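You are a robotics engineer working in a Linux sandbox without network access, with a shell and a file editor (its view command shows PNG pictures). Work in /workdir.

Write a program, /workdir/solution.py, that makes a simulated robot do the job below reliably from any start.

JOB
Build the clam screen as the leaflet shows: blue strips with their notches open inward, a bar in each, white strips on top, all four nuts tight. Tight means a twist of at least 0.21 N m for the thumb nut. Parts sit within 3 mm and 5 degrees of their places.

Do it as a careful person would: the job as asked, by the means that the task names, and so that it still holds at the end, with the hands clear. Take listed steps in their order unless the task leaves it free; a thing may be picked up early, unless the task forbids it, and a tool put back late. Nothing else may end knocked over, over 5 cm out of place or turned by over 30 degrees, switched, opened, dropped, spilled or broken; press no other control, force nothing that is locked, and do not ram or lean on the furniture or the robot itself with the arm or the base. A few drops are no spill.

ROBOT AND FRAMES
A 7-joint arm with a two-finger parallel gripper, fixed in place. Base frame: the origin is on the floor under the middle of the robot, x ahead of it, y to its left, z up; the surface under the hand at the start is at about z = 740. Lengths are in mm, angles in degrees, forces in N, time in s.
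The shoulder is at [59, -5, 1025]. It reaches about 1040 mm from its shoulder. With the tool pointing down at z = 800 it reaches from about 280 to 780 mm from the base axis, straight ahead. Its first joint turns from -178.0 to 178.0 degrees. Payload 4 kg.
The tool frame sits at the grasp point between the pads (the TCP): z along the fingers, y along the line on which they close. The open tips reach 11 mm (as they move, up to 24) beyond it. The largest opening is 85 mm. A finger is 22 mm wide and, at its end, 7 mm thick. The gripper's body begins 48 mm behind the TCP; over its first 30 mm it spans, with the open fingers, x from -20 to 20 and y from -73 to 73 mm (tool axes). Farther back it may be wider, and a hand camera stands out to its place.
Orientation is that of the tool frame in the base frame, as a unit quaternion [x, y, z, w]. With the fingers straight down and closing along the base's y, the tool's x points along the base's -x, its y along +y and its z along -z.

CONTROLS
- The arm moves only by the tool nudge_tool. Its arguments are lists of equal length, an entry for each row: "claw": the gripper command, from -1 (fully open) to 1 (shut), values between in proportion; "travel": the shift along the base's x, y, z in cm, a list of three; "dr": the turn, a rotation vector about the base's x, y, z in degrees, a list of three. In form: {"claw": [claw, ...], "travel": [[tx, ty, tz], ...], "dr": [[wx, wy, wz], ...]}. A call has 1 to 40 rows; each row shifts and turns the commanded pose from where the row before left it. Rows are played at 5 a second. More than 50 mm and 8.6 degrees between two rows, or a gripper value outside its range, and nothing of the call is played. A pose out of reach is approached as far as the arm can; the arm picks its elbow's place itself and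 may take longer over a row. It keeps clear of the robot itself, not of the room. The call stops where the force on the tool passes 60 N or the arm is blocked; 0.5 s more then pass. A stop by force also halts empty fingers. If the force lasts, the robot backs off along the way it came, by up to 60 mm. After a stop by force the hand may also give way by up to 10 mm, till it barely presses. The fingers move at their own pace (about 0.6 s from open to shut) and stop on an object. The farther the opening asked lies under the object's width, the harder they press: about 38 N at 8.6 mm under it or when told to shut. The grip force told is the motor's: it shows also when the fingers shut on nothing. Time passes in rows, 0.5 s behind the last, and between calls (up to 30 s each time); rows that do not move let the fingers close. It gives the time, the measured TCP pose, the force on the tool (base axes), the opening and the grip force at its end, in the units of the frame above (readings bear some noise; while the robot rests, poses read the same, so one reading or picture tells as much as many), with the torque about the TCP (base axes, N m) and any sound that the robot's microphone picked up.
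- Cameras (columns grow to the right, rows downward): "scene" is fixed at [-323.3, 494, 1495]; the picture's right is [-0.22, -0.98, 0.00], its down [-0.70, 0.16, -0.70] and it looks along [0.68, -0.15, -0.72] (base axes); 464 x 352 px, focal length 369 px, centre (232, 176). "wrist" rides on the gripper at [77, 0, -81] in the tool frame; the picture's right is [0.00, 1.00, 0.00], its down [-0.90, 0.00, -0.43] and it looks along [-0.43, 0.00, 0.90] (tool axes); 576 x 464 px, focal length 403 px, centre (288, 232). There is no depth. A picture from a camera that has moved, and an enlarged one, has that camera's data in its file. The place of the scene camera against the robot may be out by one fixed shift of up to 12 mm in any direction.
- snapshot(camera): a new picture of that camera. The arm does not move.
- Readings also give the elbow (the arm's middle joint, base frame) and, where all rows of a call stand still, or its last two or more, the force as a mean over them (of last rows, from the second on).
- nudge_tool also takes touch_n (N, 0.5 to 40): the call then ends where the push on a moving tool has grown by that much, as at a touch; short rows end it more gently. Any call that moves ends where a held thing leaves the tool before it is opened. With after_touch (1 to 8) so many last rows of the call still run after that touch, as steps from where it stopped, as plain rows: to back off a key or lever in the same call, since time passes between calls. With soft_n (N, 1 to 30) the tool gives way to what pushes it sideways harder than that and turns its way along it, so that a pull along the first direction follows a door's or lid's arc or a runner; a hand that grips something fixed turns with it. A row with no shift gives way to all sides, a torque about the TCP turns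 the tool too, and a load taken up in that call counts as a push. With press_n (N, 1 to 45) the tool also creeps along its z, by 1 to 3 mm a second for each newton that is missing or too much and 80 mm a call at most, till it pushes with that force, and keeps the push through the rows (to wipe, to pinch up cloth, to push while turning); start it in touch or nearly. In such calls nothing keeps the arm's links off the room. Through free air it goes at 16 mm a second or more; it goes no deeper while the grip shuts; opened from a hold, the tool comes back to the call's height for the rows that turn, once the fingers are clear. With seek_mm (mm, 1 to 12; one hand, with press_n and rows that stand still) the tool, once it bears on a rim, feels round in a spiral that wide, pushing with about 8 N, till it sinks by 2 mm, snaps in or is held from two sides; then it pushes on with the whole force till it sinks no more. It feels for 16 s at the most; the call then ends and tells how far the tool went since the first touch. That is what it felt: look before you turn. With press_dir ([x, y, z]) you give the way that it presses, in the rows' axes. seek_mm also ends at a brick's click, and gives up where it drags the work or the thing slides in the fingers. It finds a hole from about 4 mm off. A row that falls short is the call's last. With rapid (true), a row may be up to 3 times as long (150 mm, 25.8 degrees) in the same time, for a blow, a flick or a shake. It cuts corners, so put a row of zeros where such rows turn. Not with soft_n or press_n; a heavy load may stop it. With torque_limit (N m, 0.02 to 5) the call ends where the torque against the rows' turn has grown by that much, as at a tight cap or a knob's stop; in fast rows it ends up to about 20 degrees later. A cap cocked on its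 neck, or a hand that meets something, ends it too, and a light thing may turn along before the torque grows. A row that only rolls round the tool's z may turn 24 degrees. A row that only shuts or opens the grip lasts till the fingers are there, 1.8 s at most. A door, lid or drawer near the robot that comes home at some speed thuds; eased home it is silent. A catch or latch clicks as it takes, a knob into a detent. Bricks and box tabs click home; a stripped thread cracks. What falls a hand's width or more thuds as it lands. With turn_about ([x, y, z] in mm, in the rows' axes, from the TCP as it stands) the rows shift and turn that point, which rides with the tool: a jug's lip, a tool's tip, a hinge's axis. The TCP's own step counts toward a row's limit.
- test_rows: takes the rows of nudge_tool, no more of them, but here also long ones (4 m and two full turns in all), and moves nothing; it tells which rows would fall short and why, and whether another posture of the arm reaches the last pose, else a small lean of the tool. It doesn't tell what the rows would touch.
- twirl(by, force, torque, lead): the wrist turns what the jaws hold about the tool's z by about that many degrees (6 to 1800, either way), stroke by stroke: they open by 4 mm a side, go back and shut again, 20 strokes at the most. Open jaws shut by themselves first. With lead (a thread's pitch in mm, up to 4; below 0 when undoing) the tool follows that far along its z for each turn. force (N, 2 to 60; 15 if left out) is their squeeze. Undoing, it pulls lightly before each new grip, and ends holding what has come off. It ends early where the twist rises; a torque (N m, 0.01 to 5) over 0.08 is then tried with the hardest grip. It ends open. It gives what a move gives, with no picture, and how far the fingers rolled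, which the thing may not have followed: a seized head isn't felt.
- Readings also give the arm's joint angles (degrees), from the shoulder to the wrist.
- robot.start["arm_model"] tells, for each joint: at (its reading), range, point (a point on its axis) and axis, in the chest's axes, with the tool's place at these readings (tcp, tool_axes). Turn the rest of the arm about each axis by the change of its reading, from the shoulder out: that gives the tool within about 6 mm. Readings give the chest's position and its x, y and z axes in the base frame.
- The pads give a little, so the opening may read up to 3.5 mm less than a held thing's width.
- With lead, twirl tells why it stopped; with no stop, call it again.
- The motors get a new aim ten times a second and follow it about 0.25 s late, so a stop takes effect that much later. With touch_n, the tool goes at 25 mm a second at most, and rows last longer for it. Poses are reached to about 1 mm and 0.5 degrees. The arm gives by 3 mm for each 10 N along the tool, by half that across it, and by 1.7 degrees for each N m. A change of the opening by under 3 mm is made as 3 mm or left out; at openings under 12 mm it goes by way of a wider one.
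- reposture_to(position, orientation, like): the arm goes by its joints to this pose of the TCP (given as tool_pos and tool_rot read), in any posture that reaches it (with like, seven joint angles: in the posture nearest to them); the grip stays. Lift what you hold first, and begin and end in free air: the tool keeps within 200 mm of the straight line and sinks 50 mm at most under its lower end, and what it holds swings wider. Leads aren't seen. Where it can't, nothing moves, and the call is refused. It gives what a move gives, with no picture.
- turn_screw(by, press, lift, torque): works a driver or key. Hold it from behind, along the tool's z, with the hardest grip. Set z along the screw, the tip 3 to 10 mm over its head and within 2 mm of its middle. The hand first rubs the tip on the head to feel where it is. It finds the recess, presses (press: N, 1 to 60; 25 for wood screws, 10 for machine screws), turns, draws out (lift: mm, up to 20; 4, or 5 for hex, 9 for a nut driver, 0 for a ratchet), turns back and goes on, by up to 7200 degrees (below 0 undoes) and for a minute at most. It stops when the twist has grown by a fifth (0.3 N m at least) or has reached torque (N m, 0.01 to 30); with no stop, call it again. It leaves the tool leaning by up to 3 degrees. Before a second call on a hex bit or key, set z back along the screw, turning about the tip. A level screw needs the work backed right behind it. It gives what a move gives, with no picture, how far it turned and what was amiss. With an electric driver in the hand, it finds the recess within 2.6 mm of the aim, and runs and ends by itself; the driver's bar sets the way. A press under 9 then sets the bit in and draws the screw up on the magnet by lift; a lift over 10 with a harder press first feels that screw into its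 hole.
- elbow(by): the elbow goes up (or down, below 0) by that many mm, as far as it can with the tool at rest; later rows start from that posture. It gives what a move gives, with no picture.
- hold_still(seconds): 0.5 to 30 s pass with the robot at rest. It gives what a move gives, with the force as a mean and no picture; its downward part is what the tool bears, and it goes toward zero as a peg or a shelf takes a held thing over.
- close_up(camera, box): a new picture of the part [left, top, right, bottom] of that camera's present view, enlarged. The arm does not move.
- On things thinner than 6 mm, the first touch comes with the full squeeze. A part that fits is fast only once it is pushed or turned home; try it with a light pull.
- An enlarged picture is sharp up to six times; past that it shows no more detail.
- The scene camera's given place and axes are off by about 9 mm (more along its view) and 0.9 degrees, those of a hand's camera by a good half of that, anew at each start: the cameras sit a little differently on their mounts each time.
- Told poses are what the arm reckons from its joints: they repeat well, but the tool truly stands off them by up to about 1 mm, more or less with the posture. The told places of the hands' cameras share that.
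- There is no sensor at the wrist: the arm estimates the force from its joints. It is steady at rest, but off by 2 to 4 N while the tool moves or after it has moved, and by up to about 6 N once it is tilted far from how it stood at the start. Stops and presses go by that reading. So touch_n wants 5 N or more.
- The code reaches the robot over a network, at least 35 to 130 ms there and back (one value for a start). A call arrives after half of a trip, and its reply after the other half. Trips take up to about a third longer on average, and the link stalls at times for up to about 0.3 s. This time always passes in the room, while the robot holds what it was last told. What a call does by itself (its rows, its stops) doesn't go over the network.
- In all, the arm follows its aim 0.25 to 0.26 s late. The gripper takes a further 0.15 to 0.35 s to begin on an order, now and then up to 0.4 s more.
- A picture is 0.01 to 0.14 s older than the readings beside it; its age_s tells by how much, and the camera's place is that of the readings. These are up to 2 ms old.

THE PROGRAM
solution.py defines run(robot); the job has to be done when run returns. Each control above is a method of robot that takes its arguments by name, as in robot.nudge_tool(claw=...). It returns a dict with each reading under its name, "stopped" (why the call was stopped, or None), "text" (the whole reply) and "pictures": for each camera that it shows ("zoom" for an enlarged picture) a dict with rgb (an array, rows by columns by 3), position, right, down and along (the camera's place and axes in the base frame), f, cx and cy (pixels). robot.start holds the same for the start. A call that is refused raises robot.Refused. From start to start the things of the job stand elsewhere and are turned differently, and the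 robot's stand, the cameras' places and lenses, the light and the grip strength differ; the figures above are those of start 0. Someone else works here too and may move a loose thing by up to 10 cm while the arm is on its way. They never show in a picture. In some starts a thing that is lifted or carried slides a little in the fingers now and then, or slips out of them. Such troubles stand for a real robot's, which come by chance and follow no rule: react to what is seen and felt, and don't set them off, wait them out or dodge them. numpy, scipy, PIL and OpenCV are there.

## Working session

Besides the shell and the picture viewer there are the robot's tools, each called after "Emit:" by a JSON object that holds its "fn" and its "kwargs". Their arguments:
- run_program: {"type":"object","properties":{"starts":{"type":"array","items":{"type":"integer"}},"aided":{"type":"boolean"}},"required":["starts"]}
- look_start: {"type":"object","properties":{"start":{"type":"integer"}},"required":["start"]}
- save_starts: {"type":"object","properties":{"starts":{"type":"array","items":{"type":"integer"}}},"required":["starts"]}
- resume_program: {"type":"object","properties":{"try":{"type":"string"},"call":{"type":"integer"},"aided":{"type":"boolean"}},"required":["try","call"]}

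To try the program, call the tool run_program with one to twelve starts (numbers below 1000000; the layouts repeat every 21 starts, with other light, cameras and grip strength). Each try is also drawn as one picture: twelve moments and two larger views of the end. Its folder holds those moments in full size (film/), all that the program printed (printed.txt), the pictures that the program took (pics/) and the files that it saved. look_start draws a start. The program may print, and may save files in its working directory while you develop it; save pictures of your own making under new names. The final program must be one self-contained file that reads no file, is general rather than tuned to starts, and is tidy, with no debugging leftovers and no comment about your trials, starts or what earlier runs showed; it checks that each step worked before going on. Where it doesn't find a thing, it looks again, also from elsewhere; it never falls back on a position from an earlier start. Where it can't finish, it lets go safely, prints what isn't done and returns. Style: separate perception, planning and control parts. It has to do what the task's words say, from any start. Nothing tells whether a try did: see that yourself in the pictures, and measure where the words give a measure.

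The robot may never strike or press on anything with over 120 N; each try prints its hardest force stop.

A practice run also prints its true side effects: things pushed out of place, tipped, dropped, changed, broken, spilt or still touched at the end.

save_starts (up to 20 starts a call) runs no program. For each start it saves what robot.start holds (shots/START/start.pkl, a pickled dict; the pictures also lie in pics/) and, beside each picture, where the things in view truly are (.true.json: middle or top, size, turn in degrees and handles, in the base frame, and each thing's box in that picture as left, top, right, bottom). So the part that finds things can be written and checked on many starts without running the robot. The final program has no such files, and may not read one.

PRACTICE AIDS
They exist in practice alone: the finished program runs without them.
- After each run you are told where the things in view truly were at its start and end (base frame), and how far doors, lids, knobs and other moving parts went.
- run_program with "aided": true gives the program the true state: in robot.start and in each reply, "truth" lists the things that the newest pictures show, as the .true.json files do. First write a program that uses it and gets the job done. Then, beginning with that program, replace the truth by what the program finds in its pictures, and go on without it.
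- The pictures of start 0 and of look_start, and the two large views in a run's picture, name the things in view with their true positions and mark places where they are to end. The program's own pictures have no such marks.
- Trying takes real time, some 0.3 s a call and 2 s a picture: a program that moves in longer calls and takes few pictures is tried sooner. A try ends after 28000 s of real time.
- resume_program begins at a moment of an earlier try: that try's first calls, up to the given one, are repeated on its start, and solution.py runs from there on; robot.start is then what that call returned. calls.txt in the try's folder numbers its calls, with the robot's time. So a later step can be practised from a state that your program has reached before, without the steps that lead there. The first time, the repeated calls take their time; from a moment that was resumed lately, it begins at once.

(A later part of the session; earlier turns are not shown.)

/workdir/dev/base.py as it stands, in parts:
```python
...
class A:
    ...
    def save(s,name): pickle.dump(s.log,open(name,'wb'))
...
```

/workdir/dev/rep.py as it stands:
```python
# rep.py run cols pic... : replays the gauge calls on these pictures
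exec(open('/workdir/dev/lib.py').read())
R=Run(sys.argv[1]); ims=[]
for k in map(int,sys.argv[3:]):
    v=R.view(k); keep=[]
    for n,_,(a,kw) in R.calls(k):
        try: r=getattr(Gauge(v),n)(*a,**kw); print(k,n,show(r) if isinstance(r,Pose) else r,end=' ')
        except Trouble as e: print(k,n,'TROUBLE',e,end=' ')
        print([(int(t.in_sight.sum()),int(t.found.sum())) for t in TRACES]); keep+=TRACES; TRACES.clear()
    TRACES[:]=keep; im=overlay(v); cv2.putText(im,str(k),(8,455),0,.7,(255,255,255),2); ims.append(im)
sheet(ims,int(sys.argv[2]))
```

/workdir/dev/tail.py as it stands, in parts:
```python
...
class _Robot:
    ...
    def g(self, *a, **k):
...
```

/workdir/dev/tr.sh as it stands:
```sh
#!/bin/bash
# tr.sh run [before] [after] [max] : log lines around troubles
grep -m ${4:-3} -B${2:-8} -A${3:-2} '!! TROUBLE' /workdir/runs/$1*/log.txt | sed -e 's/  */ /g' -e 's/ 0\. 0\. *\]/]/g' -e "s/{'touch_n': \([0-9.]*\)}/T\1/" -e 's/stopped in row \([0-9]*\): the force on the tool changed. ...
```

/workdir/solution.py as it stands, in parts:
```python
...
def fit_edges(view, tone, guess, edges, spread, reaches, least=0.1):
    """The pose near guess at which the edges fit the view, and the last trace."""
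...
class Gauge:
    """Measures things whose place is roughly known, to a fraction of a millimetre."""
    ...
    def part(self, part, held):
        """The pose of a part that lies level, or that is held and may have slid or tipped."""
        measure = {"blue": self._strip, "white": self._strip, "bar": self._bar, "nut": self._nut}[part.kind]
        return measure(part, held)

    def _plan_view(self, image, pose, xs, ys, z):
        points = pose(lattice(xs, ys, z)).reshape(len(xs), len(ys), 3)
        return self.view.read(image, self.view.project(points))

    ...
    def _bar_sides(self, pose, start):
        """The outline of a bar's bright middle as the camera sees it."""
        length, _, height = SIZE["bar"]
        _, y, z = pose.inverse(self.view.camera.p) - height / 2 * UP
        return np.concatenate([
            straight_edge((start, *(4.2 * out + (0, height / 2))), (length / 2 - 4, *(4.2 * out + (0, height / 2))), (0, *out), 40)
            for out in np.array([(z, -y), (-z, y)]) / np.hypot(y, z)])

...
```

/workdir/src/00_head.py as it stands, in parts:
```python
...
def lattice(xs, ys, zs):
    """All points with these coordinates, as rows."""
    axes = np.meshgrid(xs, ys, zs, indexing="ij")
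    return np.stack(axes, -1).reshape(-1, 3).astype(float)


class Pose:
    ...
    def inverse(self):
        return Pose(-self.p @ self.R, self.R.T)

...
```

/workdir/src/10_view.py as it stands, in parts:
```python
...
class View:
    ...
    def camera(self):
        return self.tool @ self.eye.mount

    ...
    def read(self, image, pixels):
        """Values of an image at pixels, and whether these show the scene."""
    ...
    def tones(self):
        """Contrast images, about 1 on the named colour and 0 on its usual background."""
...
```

```bash
cd /workdir && python3 dev/rep.py 013_start0 2 52 55 && cp /tmp/a.png /tmp/a1.png && python3 dev/rep.py 013_start15 2 48 51 && python3 -c "
from PIL import Image; import numpy as np
Image.fromarray(np.vstack([np.array(Image.open('/tmp/a1.png')),np.array(Image.open('/tmp/a.png'))])).save('/tmp/a.png')"
```

```text
55 frame [422.   323.27 740.   133.02   0.     0.  ] [(129, 129)]
55 lift 4.962112795440817 [(80, 77)]
51 frame [450.52 359.85 740.   134.5    0.     0.  ] [(127, 126)]
51 lift 4.618954600096458 [(80, 77)]
```

View /tmp/a.png

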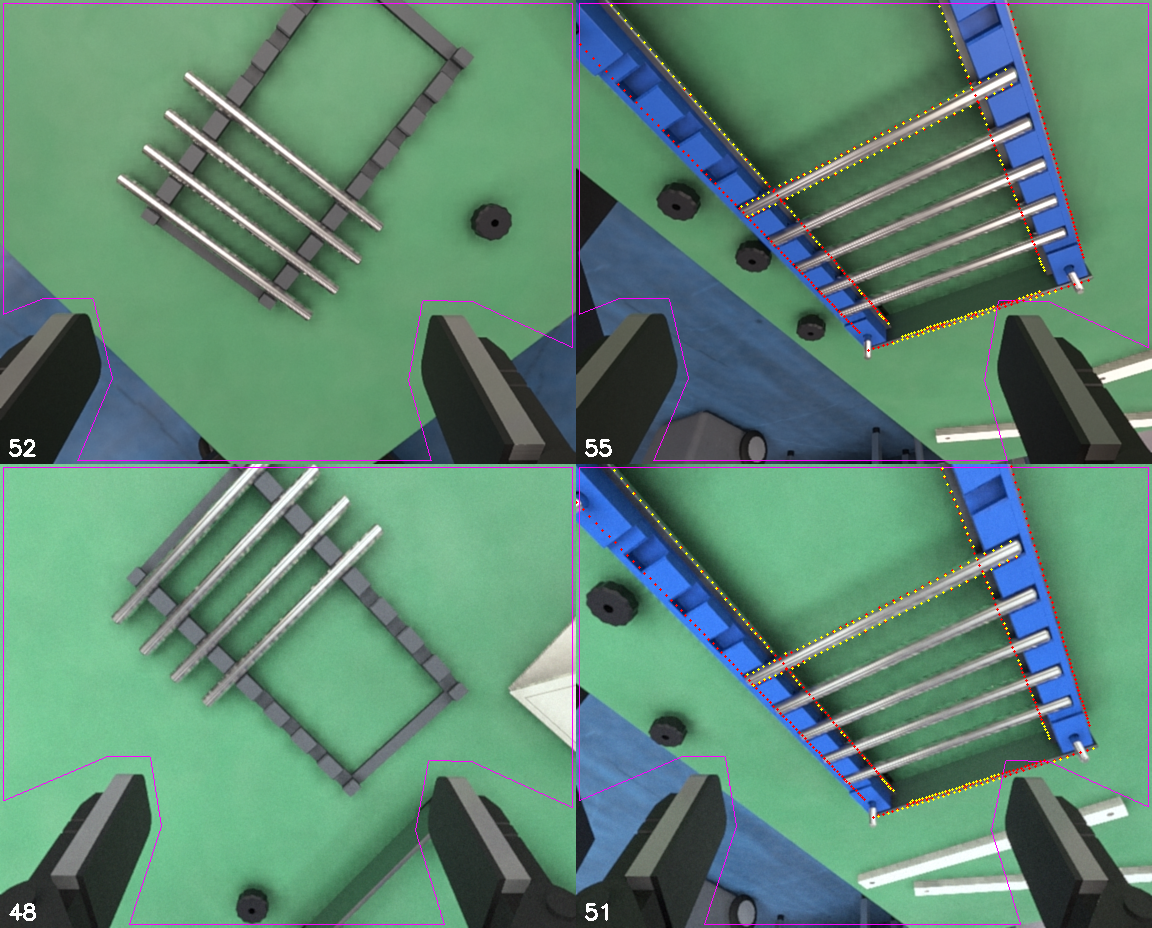

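```bash
cd /workdir && for r in 013_start0 013_start15 013_start19; do grep -h '= lift\|= lower_held' runs/$r/log.txt | awk '{printf "%s%s ", ($4=="lift"?"L":""), $6}' ; echo; done; tail -42 runs/013_start19/log.txt | sed -e 's/  */ /g' | cut -c1-260; W=200 dev/tr.sh 013_start19 7 3 3
```

```text
50.43 18.71 L0.64 49.92 25.79 27.01 26.81 53.82 50.02 38.10 20.36 L1.01 25.35 L2.32 25.12 L1.80 25.88 L3.48 25.82 L3.40 25.83 L4.96 34.58 35.04 34.77 34.82 34.70 34.84 34.74 
50.53 19.55 L2.08 51.28 19.90 L0.67 25.69 L2.81 24.99 L3.72 26.54 L3.60 25.54 L3.70 26.11 L4.62 38.60 38.86 38.33 38.50 38.65 38.39 38.19 
50.25 19.89 L0.77 49.64 41.07 39.69 19.70 L1.48 25.08 L1.18 25.31 L1.66 24.78 L2.45 24.53 L2.54 25.44 L3.26 25.10 L1.56 24.41 L3.81 25.58 L2.68 49.94 34.75 L1.36 51.14 50.78 35.24 L1.10 51.60 
 478.4 c262 . nudge 13 [382.8, 480.7, 1022.8] F [0.3, -0.4, -0.1] w 85.3 q [55, 51, -25, 36, 29, 107, 40] 
 478.4 c263 = frame pic77 [343.1 468.99 740. 47.08 0. 0. ]
 478.4 c263 = lift pic77 1.10
 478.4 c263 > fit nut[143. 85. 51.5 0. 0. 0. ]w0
 478.4 c263 > fetch_and_seat nut[143. 85. 51.5 0. 0. 0. ]w0
 478.4 c263 > pick nut nut[143. 85. 51.5 0. 0. 0. ]w0
 478.4 c263 > find nut nut[143. 85. 51.5 0. 0. 0. ]w0 None
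 478.4 c263 = grasp pic77 [nut[492.8 312.49 740. 0. 0. 0. ]w0,pick[-1.98 0. 26.35][-0. 7. 0.] o44]
 481.7 c264 . nudge 11 [456.9, 272.3, 950.8] F [1.0, 0.7, 1.5] w 85.3 q [15, 21, -22, 103, 6, 42, 8] 
 481.7 c265 = grasp pic78 [nut[493.44 312.93 740. 0. 0. 0. ]w0,pick[-1.98 0. 26.35][-0. 7. 0.] o38]
 484.1 c266 . nudge 7 [491.5, 312.5, 792.6] F [-0.3, 0.0, 1.1] w 37.7 q [31, 43, -9, 95, 12, 35, -16] 
 484.1 c267 = part pic79 [493.71 312.22 740. 30. -0. 0. ]
 485.9 c268 . nudge 5 {'touch_n': 8.0} [492.0, 312.0, 766.8] F [0.2, 1.6, 1.8] w 37.7 q [31, 46, -8, 96, 13, 32, -17] 
 487.2 c269 . nudge 1 [492.1, 312.1, 767.0] F [-1.1, 1.0, 0.9] w 26.1 q [32, 46, -8, 96, 13, 32, -17] 
 488.8 c270 . nudge 5 [491.9, 311.7, 790.3] F [-1.0, -0.4, 1.1] w 26.1 q [30, 44, -10, 95, 15, 35, -18] 
 488.8 c270 > line_up
 492.2 c271 . nudge 14 [368.7, 590.8, 836.2] F [1.3, 2.0, 0.7] w 26.1 q [52, 57, -23, 58, 20, 61, 4] 
 492.2 c272 = part pic80 [369.59 591.77 809.57 76.99 0.03 -0.06]
 492.2 c272 = gauge_held pic80 None
 492.2 c272 grip [-1.11 0.4 26.8 ] [ 0. 7. -0.]
 492.2 c272 = frame pic80 [343.49 467.74 740. 47.19 0. 0. ]
 492.2 c272 > seat_nut
 492.2 c272 > hover 61.50
 493.9 c273 . nudge 5 [377.6, 629.9, 827.8] F [-0.3, -0.6, 0.2] w 26.1 q [55, 63, -22, 45, 20, 68, 6] 
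 495.4 c274 . nudge 5 [377.6, 629.4, 827.9] F [-0.5, -1.1, -0.9] w 26.1 q [55, 63, -22, 45, 20, 68, 6] 
 497.0 c275 . nudge 5 [377.6, 629.4, 828.7] F [0.5, -1.6, 3.0] w 26.1 q [55, 63, -22, 45, 20, 68, 6] 
 499.0 c276 . nudge 7 {'touch_n': 8.0} [377.7, 629.5, 818.4] F [-1.8, -2.5, 2.4] w 26.1 q [55, 64, -22, 46, 20, 66, 6] 
 499.0 c276 = lower_held pic80 51.60
 500.5 c277 . nudge 1 [377.7, 629.4, 818.3] F [-1.1, -0.5, -2.0] w 44.1 q [55, 64, -22, 46, 20, 66, 6] 
 501.9 c278 . nudge 4 [377.5, 629.6, 841.1] F [0.7, -0.8, 0.0] w 44.1 q [55, 62, -22, 44, 19, 69, 6] 
 501.9 c278 > tighten nut[143. 85. 51.5 30. 0. 0. ]w0
 503.2 c279 . nudge 3 [378.6, 630.3, 844.6] F [-0.1, 1.2, -1.1] w 44.1 q [60, 70, -17, 24, 16, 87, 10] 
 503.2 c280 = part pic81 [378.03 630.75 791.5 77.08 -0. -0. ]
 504.9 c281 . nudge 5 [377.8, 630.9, 835.5] F [-0.5, -1.9, 1.9] w 44.1 q [60, 70, -17, 25, 16, 86, 10] 
 506.4 c282 . nudge 5 {'touch_n': 8.0} [378.3, 630.7, 818.7] F [-0.5, 1.1, 1.5] w 44.1 q [60, 71, -17, 27, 16, 83, 10] 
 569.3 c283 . twirl 0 {'by': 1800, 'lead': 1.0, 'torque': 0.4} [377.7, 630.5, 816.9] F [0.7, 0.9, -1.5] w 38.9 q [67, 68, 14, 32, -13, 80, -152] {'fingers rolled': 890.0, 'strokes': 6} 
 642.3 c284 . twirl 0 {'by': 1800, 'lead': 1.0, 'torque': 0.4} [378.0, 630.5, 814.2] F [-3.4, 1.1, 0.3] w 38.9 q [67, 69, 16, 31, -14, 80, -152] {'fingers rolled': 900.0, 'strokes': 6} 
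 691.3 c285 . twirl 0 {'by': 1800, 'lead': 1.0, 'torque': 0.4} [377.7, 630.1, 813.5] F [1.5, 0.0, -1.9] w 38.9 q [62, 68, -6, 32, 6, 78, -7] the twist at the wrist rose to the torque asked for {'fingers rolled': 383.0, 'strokes': 5} 
 692.7 c286 . nudge 4 [377.9, 630.1, 845.0] F [-1.6, 0.1, 0.9] w 38.9 q [62, 67, -6, 29, 6, 83, -7] 
 692.7 c286 > withdraw
 695.3 c287 . nudge 10 [271.2, 419.5, 1070.8] F [-0.2, -0.9, 1.2] w 38.9 q [57, 23, -10, 74, 4, 84, -4] 
 695.3 c287 cpu 37.256312235
 344.3 c194 > find bar bar[108.5 0. 25. 90.]w0 None
 344.3 c194 = grasp pic57 [bar[ 97.41 764.83 745. 55.88]w0,pick[18.71 0. 21.29][ -0. -14. 0.] o24]
 347.8 c195 . nudge 14 [122.4, 716.7, 950.7] F [-0.5, 0.7, -0.2] w 85.3 q [89, 54, 24, 41, -29, 76, 46] 
 347.8 c196 = grasp pic58 [bar[ 97.31 764.57 745. 56.]w0,pick[18.71 0. 21.29][ -0. -14. 0.] o24]
 354.9 c197 . nudge 31 [85.8, 748.8, 792.1] F [-0.4, -2.1, -0.4] w 24.4 q [92, 67, 3, 41, 6, 60, 142] 
 354.9 c198 = part pic59 [ 96.94 764.18 745. -123.96 0. -0. ]
 357.0 c199 . nudge 5 T8.0 [85.9, 749.2, 771.5] F [2.3, -1.1, 3.2] w 24.4 q [92, 68, 3, 42, 6, 58, 142] TOUCH5
 357.0 c199 !! TROUBLE pick pic59 the fingers met something beside the bar
 357.0 c199 > recover the fingers met something beside the bar
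 358.6 c200 . nudge 5 [86.0, 749.0, 845.1] F [1.3, -0.7, 0.4] w 24.4 q [92, 64, 2, 38, 7, 67, 143] 
 358.6 c200 > fetch_and_seat bar[108.5 0. 25. 90.]w0
--
 358.6 c200 > find bar bar[108.5 0. 25. 90.]w0 None
 358.6 c200 = grasp pic59 [bar[ 97.31 764.57 745. 56.]w0,pick[18.71 0. 21.29][ -0. -14. 0.] o24]
 365.2 c201 . nudge 30 [122.1, 715.1, 952.1] F [0.7, -0.4, -1.4] w 85.3 q [88, 54, 22, 42, -28, 75, 44] 
 365.2 c202 = grasp pic60 [bar[ 96.92 765.26 745. 55.88]w0,pick[18.71 0. 21.29][ -0. -14. 0.] o24]
 372.3 c203 . nudge 31 [88.4, 748.9, 791.9] F [1.0, 0.3, -0.4] w 24.4 q [92, 67, 3, 40, 6, 61, 143] 
 372.3 c204 = part pic61 [ 97.21 764.64 745. -124.24 0. -0. ]
 374.3 c205 . nudge 5 T8.0 [86.4, 749.5, 771.4] F [-1.9, -1.3, 1.9] w 24.4 q [92, 69, 3, 41, 6, 59, 142] TOUCH5
 374.3 c205 !! TROUBLE pick pic61 the fingers met something beside the bar
 374.3 c205 > recover the fingers met something beside the bar
 375.9 c206 . nudge 5 [86.7, 749.0, 845.1] F [-0.7, 0.6, 0.0] w 24.4 q [92, 64, 2, 37, 7, 67, 143] 
 375.9 c206 > fetch_and_seat bar[108.5 0. 25. 90.]w0
--
 462.3 c250 . nudge 5 [449.8, 458.6, 827.9] F [-0.8, -0.8, 0.2] w 22.0 q [42, 44, -13, 87, 17, 36, -16] 
 463.8 c251 . nudge 5 [449.8, 458.6, 828.2] F [-1.7, -0.1, -1.2] w 22.0 q [42, 44, -13, 87, 17, 36, -16] 
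 465.6 c252 . nudge 6 T8.0 [449.5, 458.7, 818.0] F [1.0, -0.5, 0.6] w 22.0 q [42, 45, -13, 87, 17, 36, -16] 
 465.6 c252 = lower_held pic73 51.14
 465.6 c253 = part pic74 [403.84 409.97 792.33 46.9 1.2 -0. ]
 465.6 c253 = gauge_held pic74 None
 465.6 c253 grip [65.77 0.22 26.87] [-0.04 14.78 -0.03]
 465.6 c253 !! TROUBLE seat_strip pic74 the strip didn't pass over both studs
 465.6 c253 > recover the strip didn't pass over both studs
 467.0 c254 . nudge 4 [449.6, 458.2, 844.5] F [0.5, 0.2, -0.1] w 22.0 q [42, 43, -14, 87, 17, 38, -16] 
 467.0 c254 > fetch_and_seat white[ 0. -85. 35.2 0.]w0
```

```bash
cd /workdir && python3 dev/rep.py 013_start19 2 58 59 61 63; grep -A12 'c206 > fetch' runs/013_start19/log.txt | sed -e 's/  */ /g' | cut -c1-200
```

```text
59 part [  96.94  764.18  745.   -123.96    0.     -0.  ] [(88, 82)]
61 part [  97.21  764.64  745.   -124.24    0.     -0.  ] [(88, 81)]
63 part [  96.91  765.49  745.   -124.16    0.     -0.  ] [(88, 81)]
```

View /tmp/a.png

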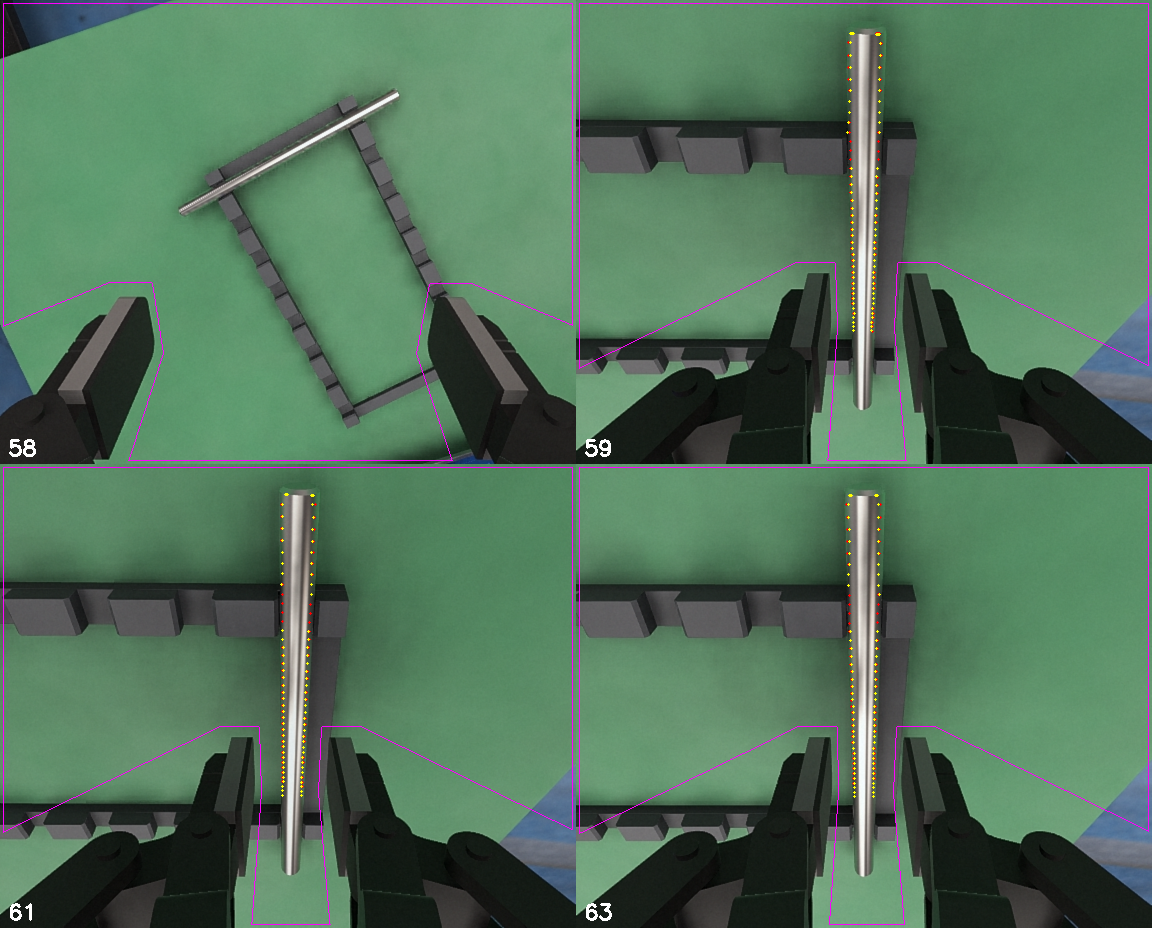

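```bash
cd /workdir && grep -A14 'c206  *> fetch' runs/013_start19/log.txt | sed -e 's/  */ /g' | cut -c1-170; grep -h -A2 '= part.* 745\. ' runs/013_start*/log.txt | grep touch_n | awk '{print $10, ($0 ~ /stopped/)}' | tr '\n' ' '; grep -h 'grasp.*bar' runs/013_start*/log.txt | sed 's/.*pick//' | sort | uniq -c
```

```text
 375.9 c206 > fetch_and_seat bar[108.5 0. 25. 90. 0. 0. ]w0
 375.9 c206 > pick bar bar[108.5 0. 25. 90. 0. 0. ]w0
 375.9 c206 > find bar bar[108.5 0. 25. 90. 0. 0. ]w0 None
 375.9 c206 = grasp pic61 [bar[ 96.92 765.26 745. 55.88 0. 0. ]w0,pick[18.71 0. 21.29][ -0. -14. 0.] o24]
 382.3 c207 . nudge 29 [120.5, 717.1, 951.8] F [0.7, 0.7, 1.2] w 85.3 q [89, 54, 24, 42, -29, 76, 44] 
 382.3 c208 = grasp pic62 [bar[ 97.55 765.77 745. 55.62 0. 0. ]w0,pick[18.71 0. 21.29][ -0. -14. 0.] o24]
 389.5 c209 . nudge 31 [86.4, 751.0, 791.2] F [0.5, 1.2, 1.6] w 23.5 q [92, 68, 4, 39, 5, 62, 142] 
 389.5 c210 = part pic63 [ 96.91 765.49 745. -124.16 0. -0. ]
 391.2 c211 . nudge 5 {'touch_n': 8.0} [86.2, 751.5, 771.1] F [0.5, -0.8, 4.8] w 23.5 q [92, 69, 3, 41, 6, 59, 142] 
 392.4 c212 . nudge 1 [85.3, 752.3, 771.8] F [0.5, 0.3, 6.1] w 9.9 q [92, 69, 3, 41, 6, 59, 142] 
 393.9 c213 . nudge 5 [85.8, 749.5, 790.2] F [-1.1, 1.0, -2.6] w 9.9 q [92, 67, 3, 40, 6, 61, 142] 
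 393.9 c213 > line_up
 398.3 c214 . nudge 19 [384.1, 577.4, 835.7] F [0.9, 0.7, -0.7] w 9.9 q [73, 64, 20, 40, -5, 81, 75] 
 398.3 c215 = part pic64 [397.44 565.37 809.77 137.29 0.24 -0.04]
 398.3 c215 = gauge_held pic64 None
769.7] 0 767.0] 0 767.1] 0 767.0] 0 765.9] 0 766.7] 0 768.8] 0 766.1] 0 766.1] 0 766.8] 0 767.3] 0 768.7] 0 770.7] 0 766.4] 0 766.7] 0 766.6] 0 767.8] 0 766.7] 0 767.1] 0 771.5] 1 771.4] 1 771.1] 0       2 [14.72  0.   21.29][-0. 14.  0.] o20]
      2 [14.72  0.   21.29][-0. 14.  0.] o24]
      2 [14.87 -4.82 24.  ][-0.  7. 15.] o24]
      4 [15.04 -2.29 22.29][-0.  7.  8.] o24]
      2 [15.1  0.  21.8][-0.  7.  0.] o20]
      2 [15.1  0.  21.8][-0.  7.  0.] o24]
      1 [16.66  0.   21.97][-0. -0.  0.] o20]
      1 [16.66  0.   21.97][-0. -0.  0.] o24]
      2 [17.29 -2.29 22.29][-0.  7.  8.] o24]
      6 [17.35  0.   21.8 ][-0.  7.  0.] o20]
      2 [17.35  0.   21.8 ][-0.  7.  0.] o24]
      6 [18.71  0.   21.29][ -0. -14.   0.] o24]
      2 [23.19  0.   21.8 ][-0.  7.  0.] o20]
      5 [24.71  0.   21.97][-0. -0.  0.] o20]
      5 [24.71  0.   21.97][-0. -0.  0.] o24]
```

```bash
cd /workdir && cat > /tmp/t.py <<'E'
exec(open('/workdir/dev/lib.py').read())
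ims=[]
for run in ('013_start0','013_start15','013_start19'):
    R=Run(run)
    for n,i,(a,kw) in R.calls():
        if n=='lift' and a[0].kind=='bar':
            v=R.view(i); part=a[0]; g=Gauge(v); out=[]
            cam=part.pose.inverse(v.camera.p)
            E=g._bar_sides(part.pose,-87.5)
            for sub in (E,E[:40],E[40:]):
                pose,tr=fit_edges(v,v.tones['grey'],part.pose,sub,(1e-3,.01,8,1e-3,4,.01),(7,4,2))
                ends=lattice((-91.5,91.5),0,0)
                out.append((pose(ends)-part.pose(ends))[:,2])
            print(run,i,cam,*out,E[0,1])
            # plan view
            xs,ys=np.arange(-105,105,.25),np.arange(-14,14,.25)
            im,_=g._plan_view(v.rgb,part.pose,xs,ys,5.0); im=np.ascontiguousarray(im.transpose(1,0,2).clip(0,255).astype(np.uint8))
            for y in (-5,5): im[int((y+14)*4),::6]=(255,0,0)
            ims.append(im)
sheet(ims,2)
E
python3 /tmp/t.py
```

```text
013_start0 39 [  59.89 -103.89  216.52] [-0.46  3.07] [-1.08  2.57] [0.02 3.62] [0.   0.9  0.44]
013_start0 43 [  60.16 -104.25  216.88] [-0.52  2.34] [-1.28  2.07] [0.27 2.36] [0.   0.9  0.44]
013_start0 47 [  60.23 -103.49  216.99] [2.03 4.29] [1.64 3.7 ] [2.58 4.76] [0.   0.9  0.44]
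013_start0 51 [  60.63 -104.16  217.71] [2.3 4.2] [1.19 3.84] [2.81 4.61] [0.   0.9  0.44]
013_start0 55 [ 60.3  102.33 217.14] [5.77 3.44] [6.26 4.05] [5.32 3.05] [ 0.    0.9  -0.43]
013_start15 35 [  60.41 -103.47  217.12] [-0.85  3.47] [-0.9   1.89] [-1.43  4.8 ] [0.   0.9  0.44]
013_start15 39 [ 62.02 101.02 217.81] [2.3  4.33] [2.87 5.89] [2.32 3.89] [ 0.    0.9  -0.43]
013_start15 43 [ 61.81 101.54 217.32] [2.34 4.39] [2.99 5.7 ] [2.04 3.87] [ 0.    0.9  -0.43]
013_start15 47 [ 60.83 103.67 217.02] [4.39 4.12] [4.71 6.03] [4.17 3.7 ] [ 0.    0.9  -0.44]
013_start15 51 [ 61.69 104.65 216.92] [4.65 5.33] [5.59 6.56] [4.53 5.01] [ 0.    0.9  -0.44]
013_start19 33 [  59.59 -102.06  217.74] [0.84 2.04] [0.96 1.32] [0.95 2.79] [0.   0.9  0.43]
013_start19 37 [  59.28 -101.81  217.85] [1.95 1.53] [2.15 1.18] [1.65 2.02] [0.   0.9  0.43]
013_start19 41 [  60.32 -100.52  218.35] [2.09 3.03] [2.32 2.49] [1.87 3.79] [0.   0.9  0.43]
013_start19 45 [  60.08 -102.19  217.75] [1.98 3.02] [1.92 2.66] [2.37 3.33] [0.   0.9  0.43]
013_start19 49 [  59.39 -103.19  217.65] [2.68 3.74] [2.8  3.32] [2.67 4.12] [0.   0.9  0.44]
013_start19 53 [ -59.13 -103.06  218.04] [2.21 1.23] [1.88 1.03] [2.58 1.43] [0.   0.9  0.44]
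013_start19 57 [ 58.46 101.88 218.55] [4.15 3.12] [4.03 3.53] [4.12 2.93] [ 0.    0.9  -0.43]
013_start19 65 [ 58.73 102.95 217.44] [2.44 2.7 ] [1.56 3.13] [2.41 2.72] [ 0.    0.9  -0.44]
```

View /tmp/a.png

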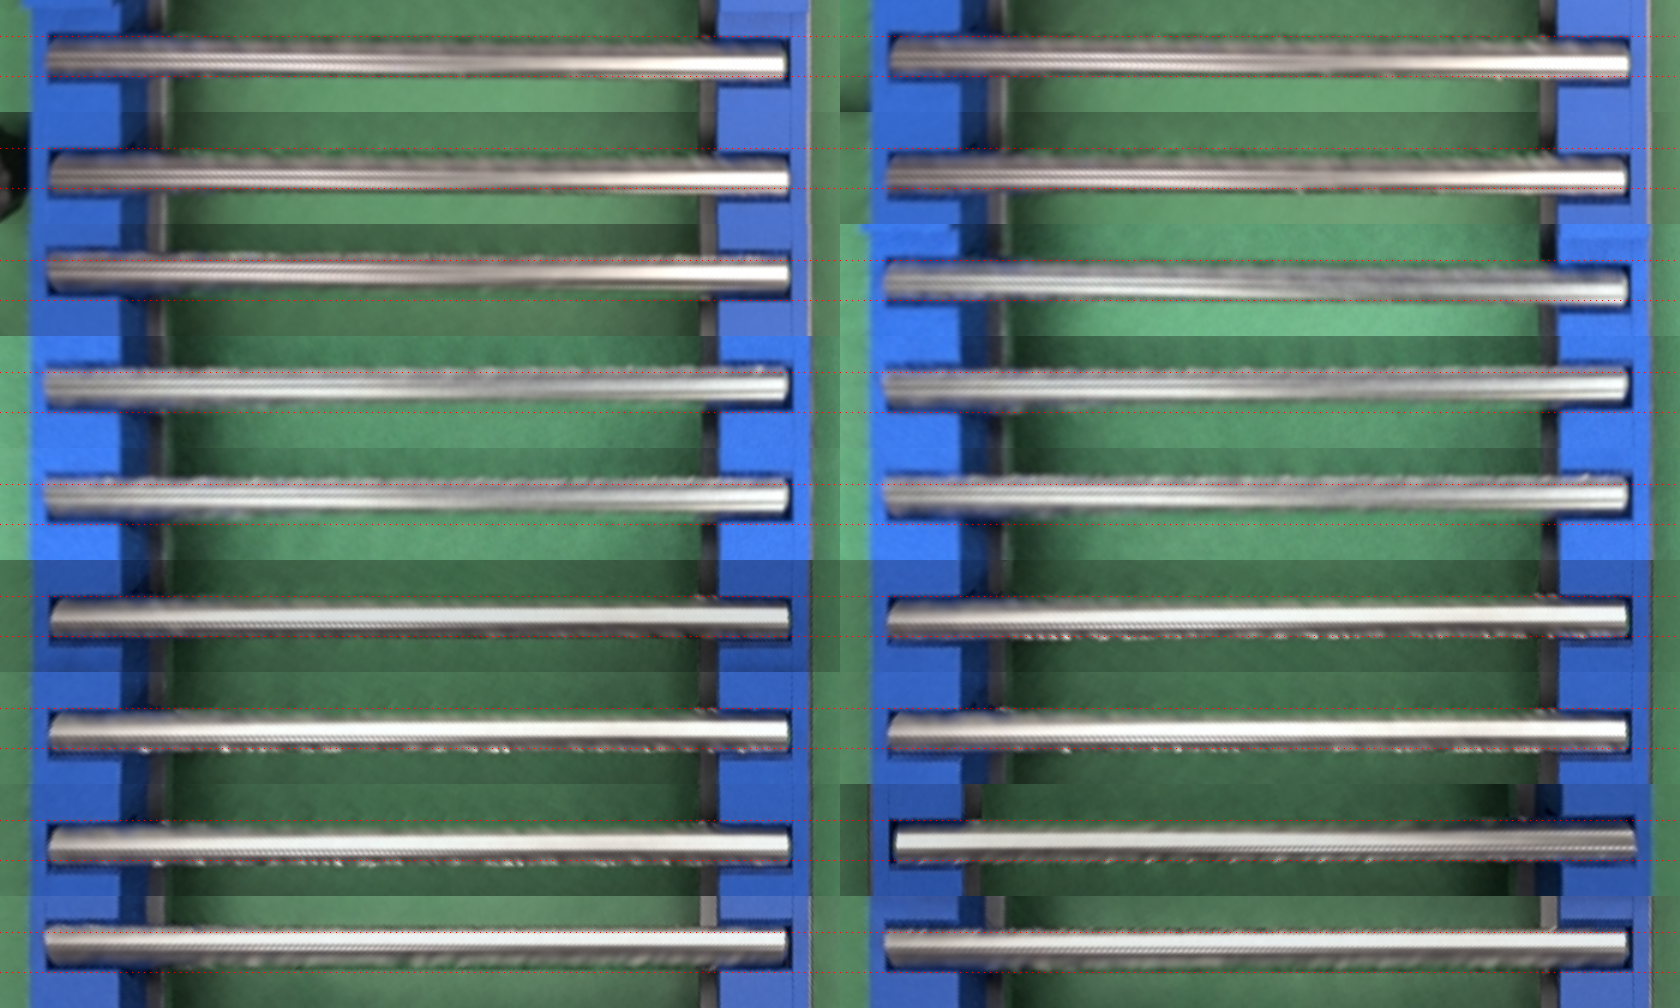

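```bash
cd /workdir && nproc; for r in runs/013*; do echo $r $(stat -c '%y' $r/log.txt $r/pics/001* | cut -c12-19 | tr '\n' ' '); done; ls runs/013_start19 runs/013_start19/film | head -30; tail -3 runs/013_start19/calls.txt; cat runs/013_start19/printed.txt | head -20
cat > /tmp/t.py <<'E'
exec(open('/workdir/dev/lib.py').read())
for run in ('013_start0','013_start15','013_start19'):
    R=Run(run)
    for n,i,(a,kw) in R.calls():
        if n=='lift' and a[0].kind=='bar':
            v=R.view(i); part=a[0]; g=Gauge(v); out=[]
            for end in (-1,1):
                b,seen=g._plan_view(v.classes,part.pose,end*np.arange(86,100,.25),np.arange(-6,6.1,.5),8.0)
                out.append(b[...,1].sum(0).min()*.25)
            b,seen=g._plan_view(v.classes,part.pose,np.arange(-85,85.1,1),np.arange(-3,3.1,.5),5.0)
            print(run,i,np.array(out),b[...,2].mean(1).min())
E
python3 /tmp/t.py
```

```text
2
runs/013_start0 17:21:13
runs/013_start15 17:20:38
runs/013_start19 17:30:29
runs/013_start7 17:15:58
runs/013_start19:
calls.txt
film
film.png
log.pkl
log.txt
pics
printed.txt
solution.py

runs/013_start19/film:
00_0s.png
01_23s.png
02_53s.png
03_100s.png
04_131s.png
05_167s.png
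06_197s.png
07_248s.png
08_307s.png
09_389s.png
10_487s.png
11_695s.png
284 691.3 s twirl
285 692.7 s nudge_tool
286 695.3 s nudge_tool
troubles: 3
013_start0 39 [3.66 4.13] 0.8652961
013_start0 43 [4.51 3.31] 0.9732514
013_start0 47 [6.63 3.3 ] 0.81153005
013_start0 51 [3.62 4.07] 0.84685266
013_start0 55 [4.32 3.57] 0.7474868
013_start15 35 [3.56 4.63] 0.7460142
013_start15 39 [3.49 4.99] 0.7952481
013_start15 43 [3.36 5.11] 0.80403
013_start15 47 [3.64 4.87] 0.7446753
013_start15 51 [3.32 5.14] 0.6730642
013_start19 33 [4.04 4.31] 0.9593197
013_start19 37 [3.56 4.67] 0.96017337
013_start19 41 [4.15 4.32] 0.91633534
013_start19 45 [3.91 4.59] 0.9235288
013_start19 49 [4.08 4.3 ] 0.87416214
013_start19 53 [4.88 3.52] 0.9592234
013_start19 57 [3.19 4.51] 0.7719687
013_start19 65 [3.28 4.52] 0.9044206stat: cannot statx 'runs/013_start0/pics/001*': No such file or directory
stat: cannot statx 'runs/013_start15/pics/001*': No such file or directory
stat: cannot statx 'runs/013_start19/pics/001*': No such file or directory
stat: cannot statx 'runs/013_start7/pics/001*': No such file or directory
```

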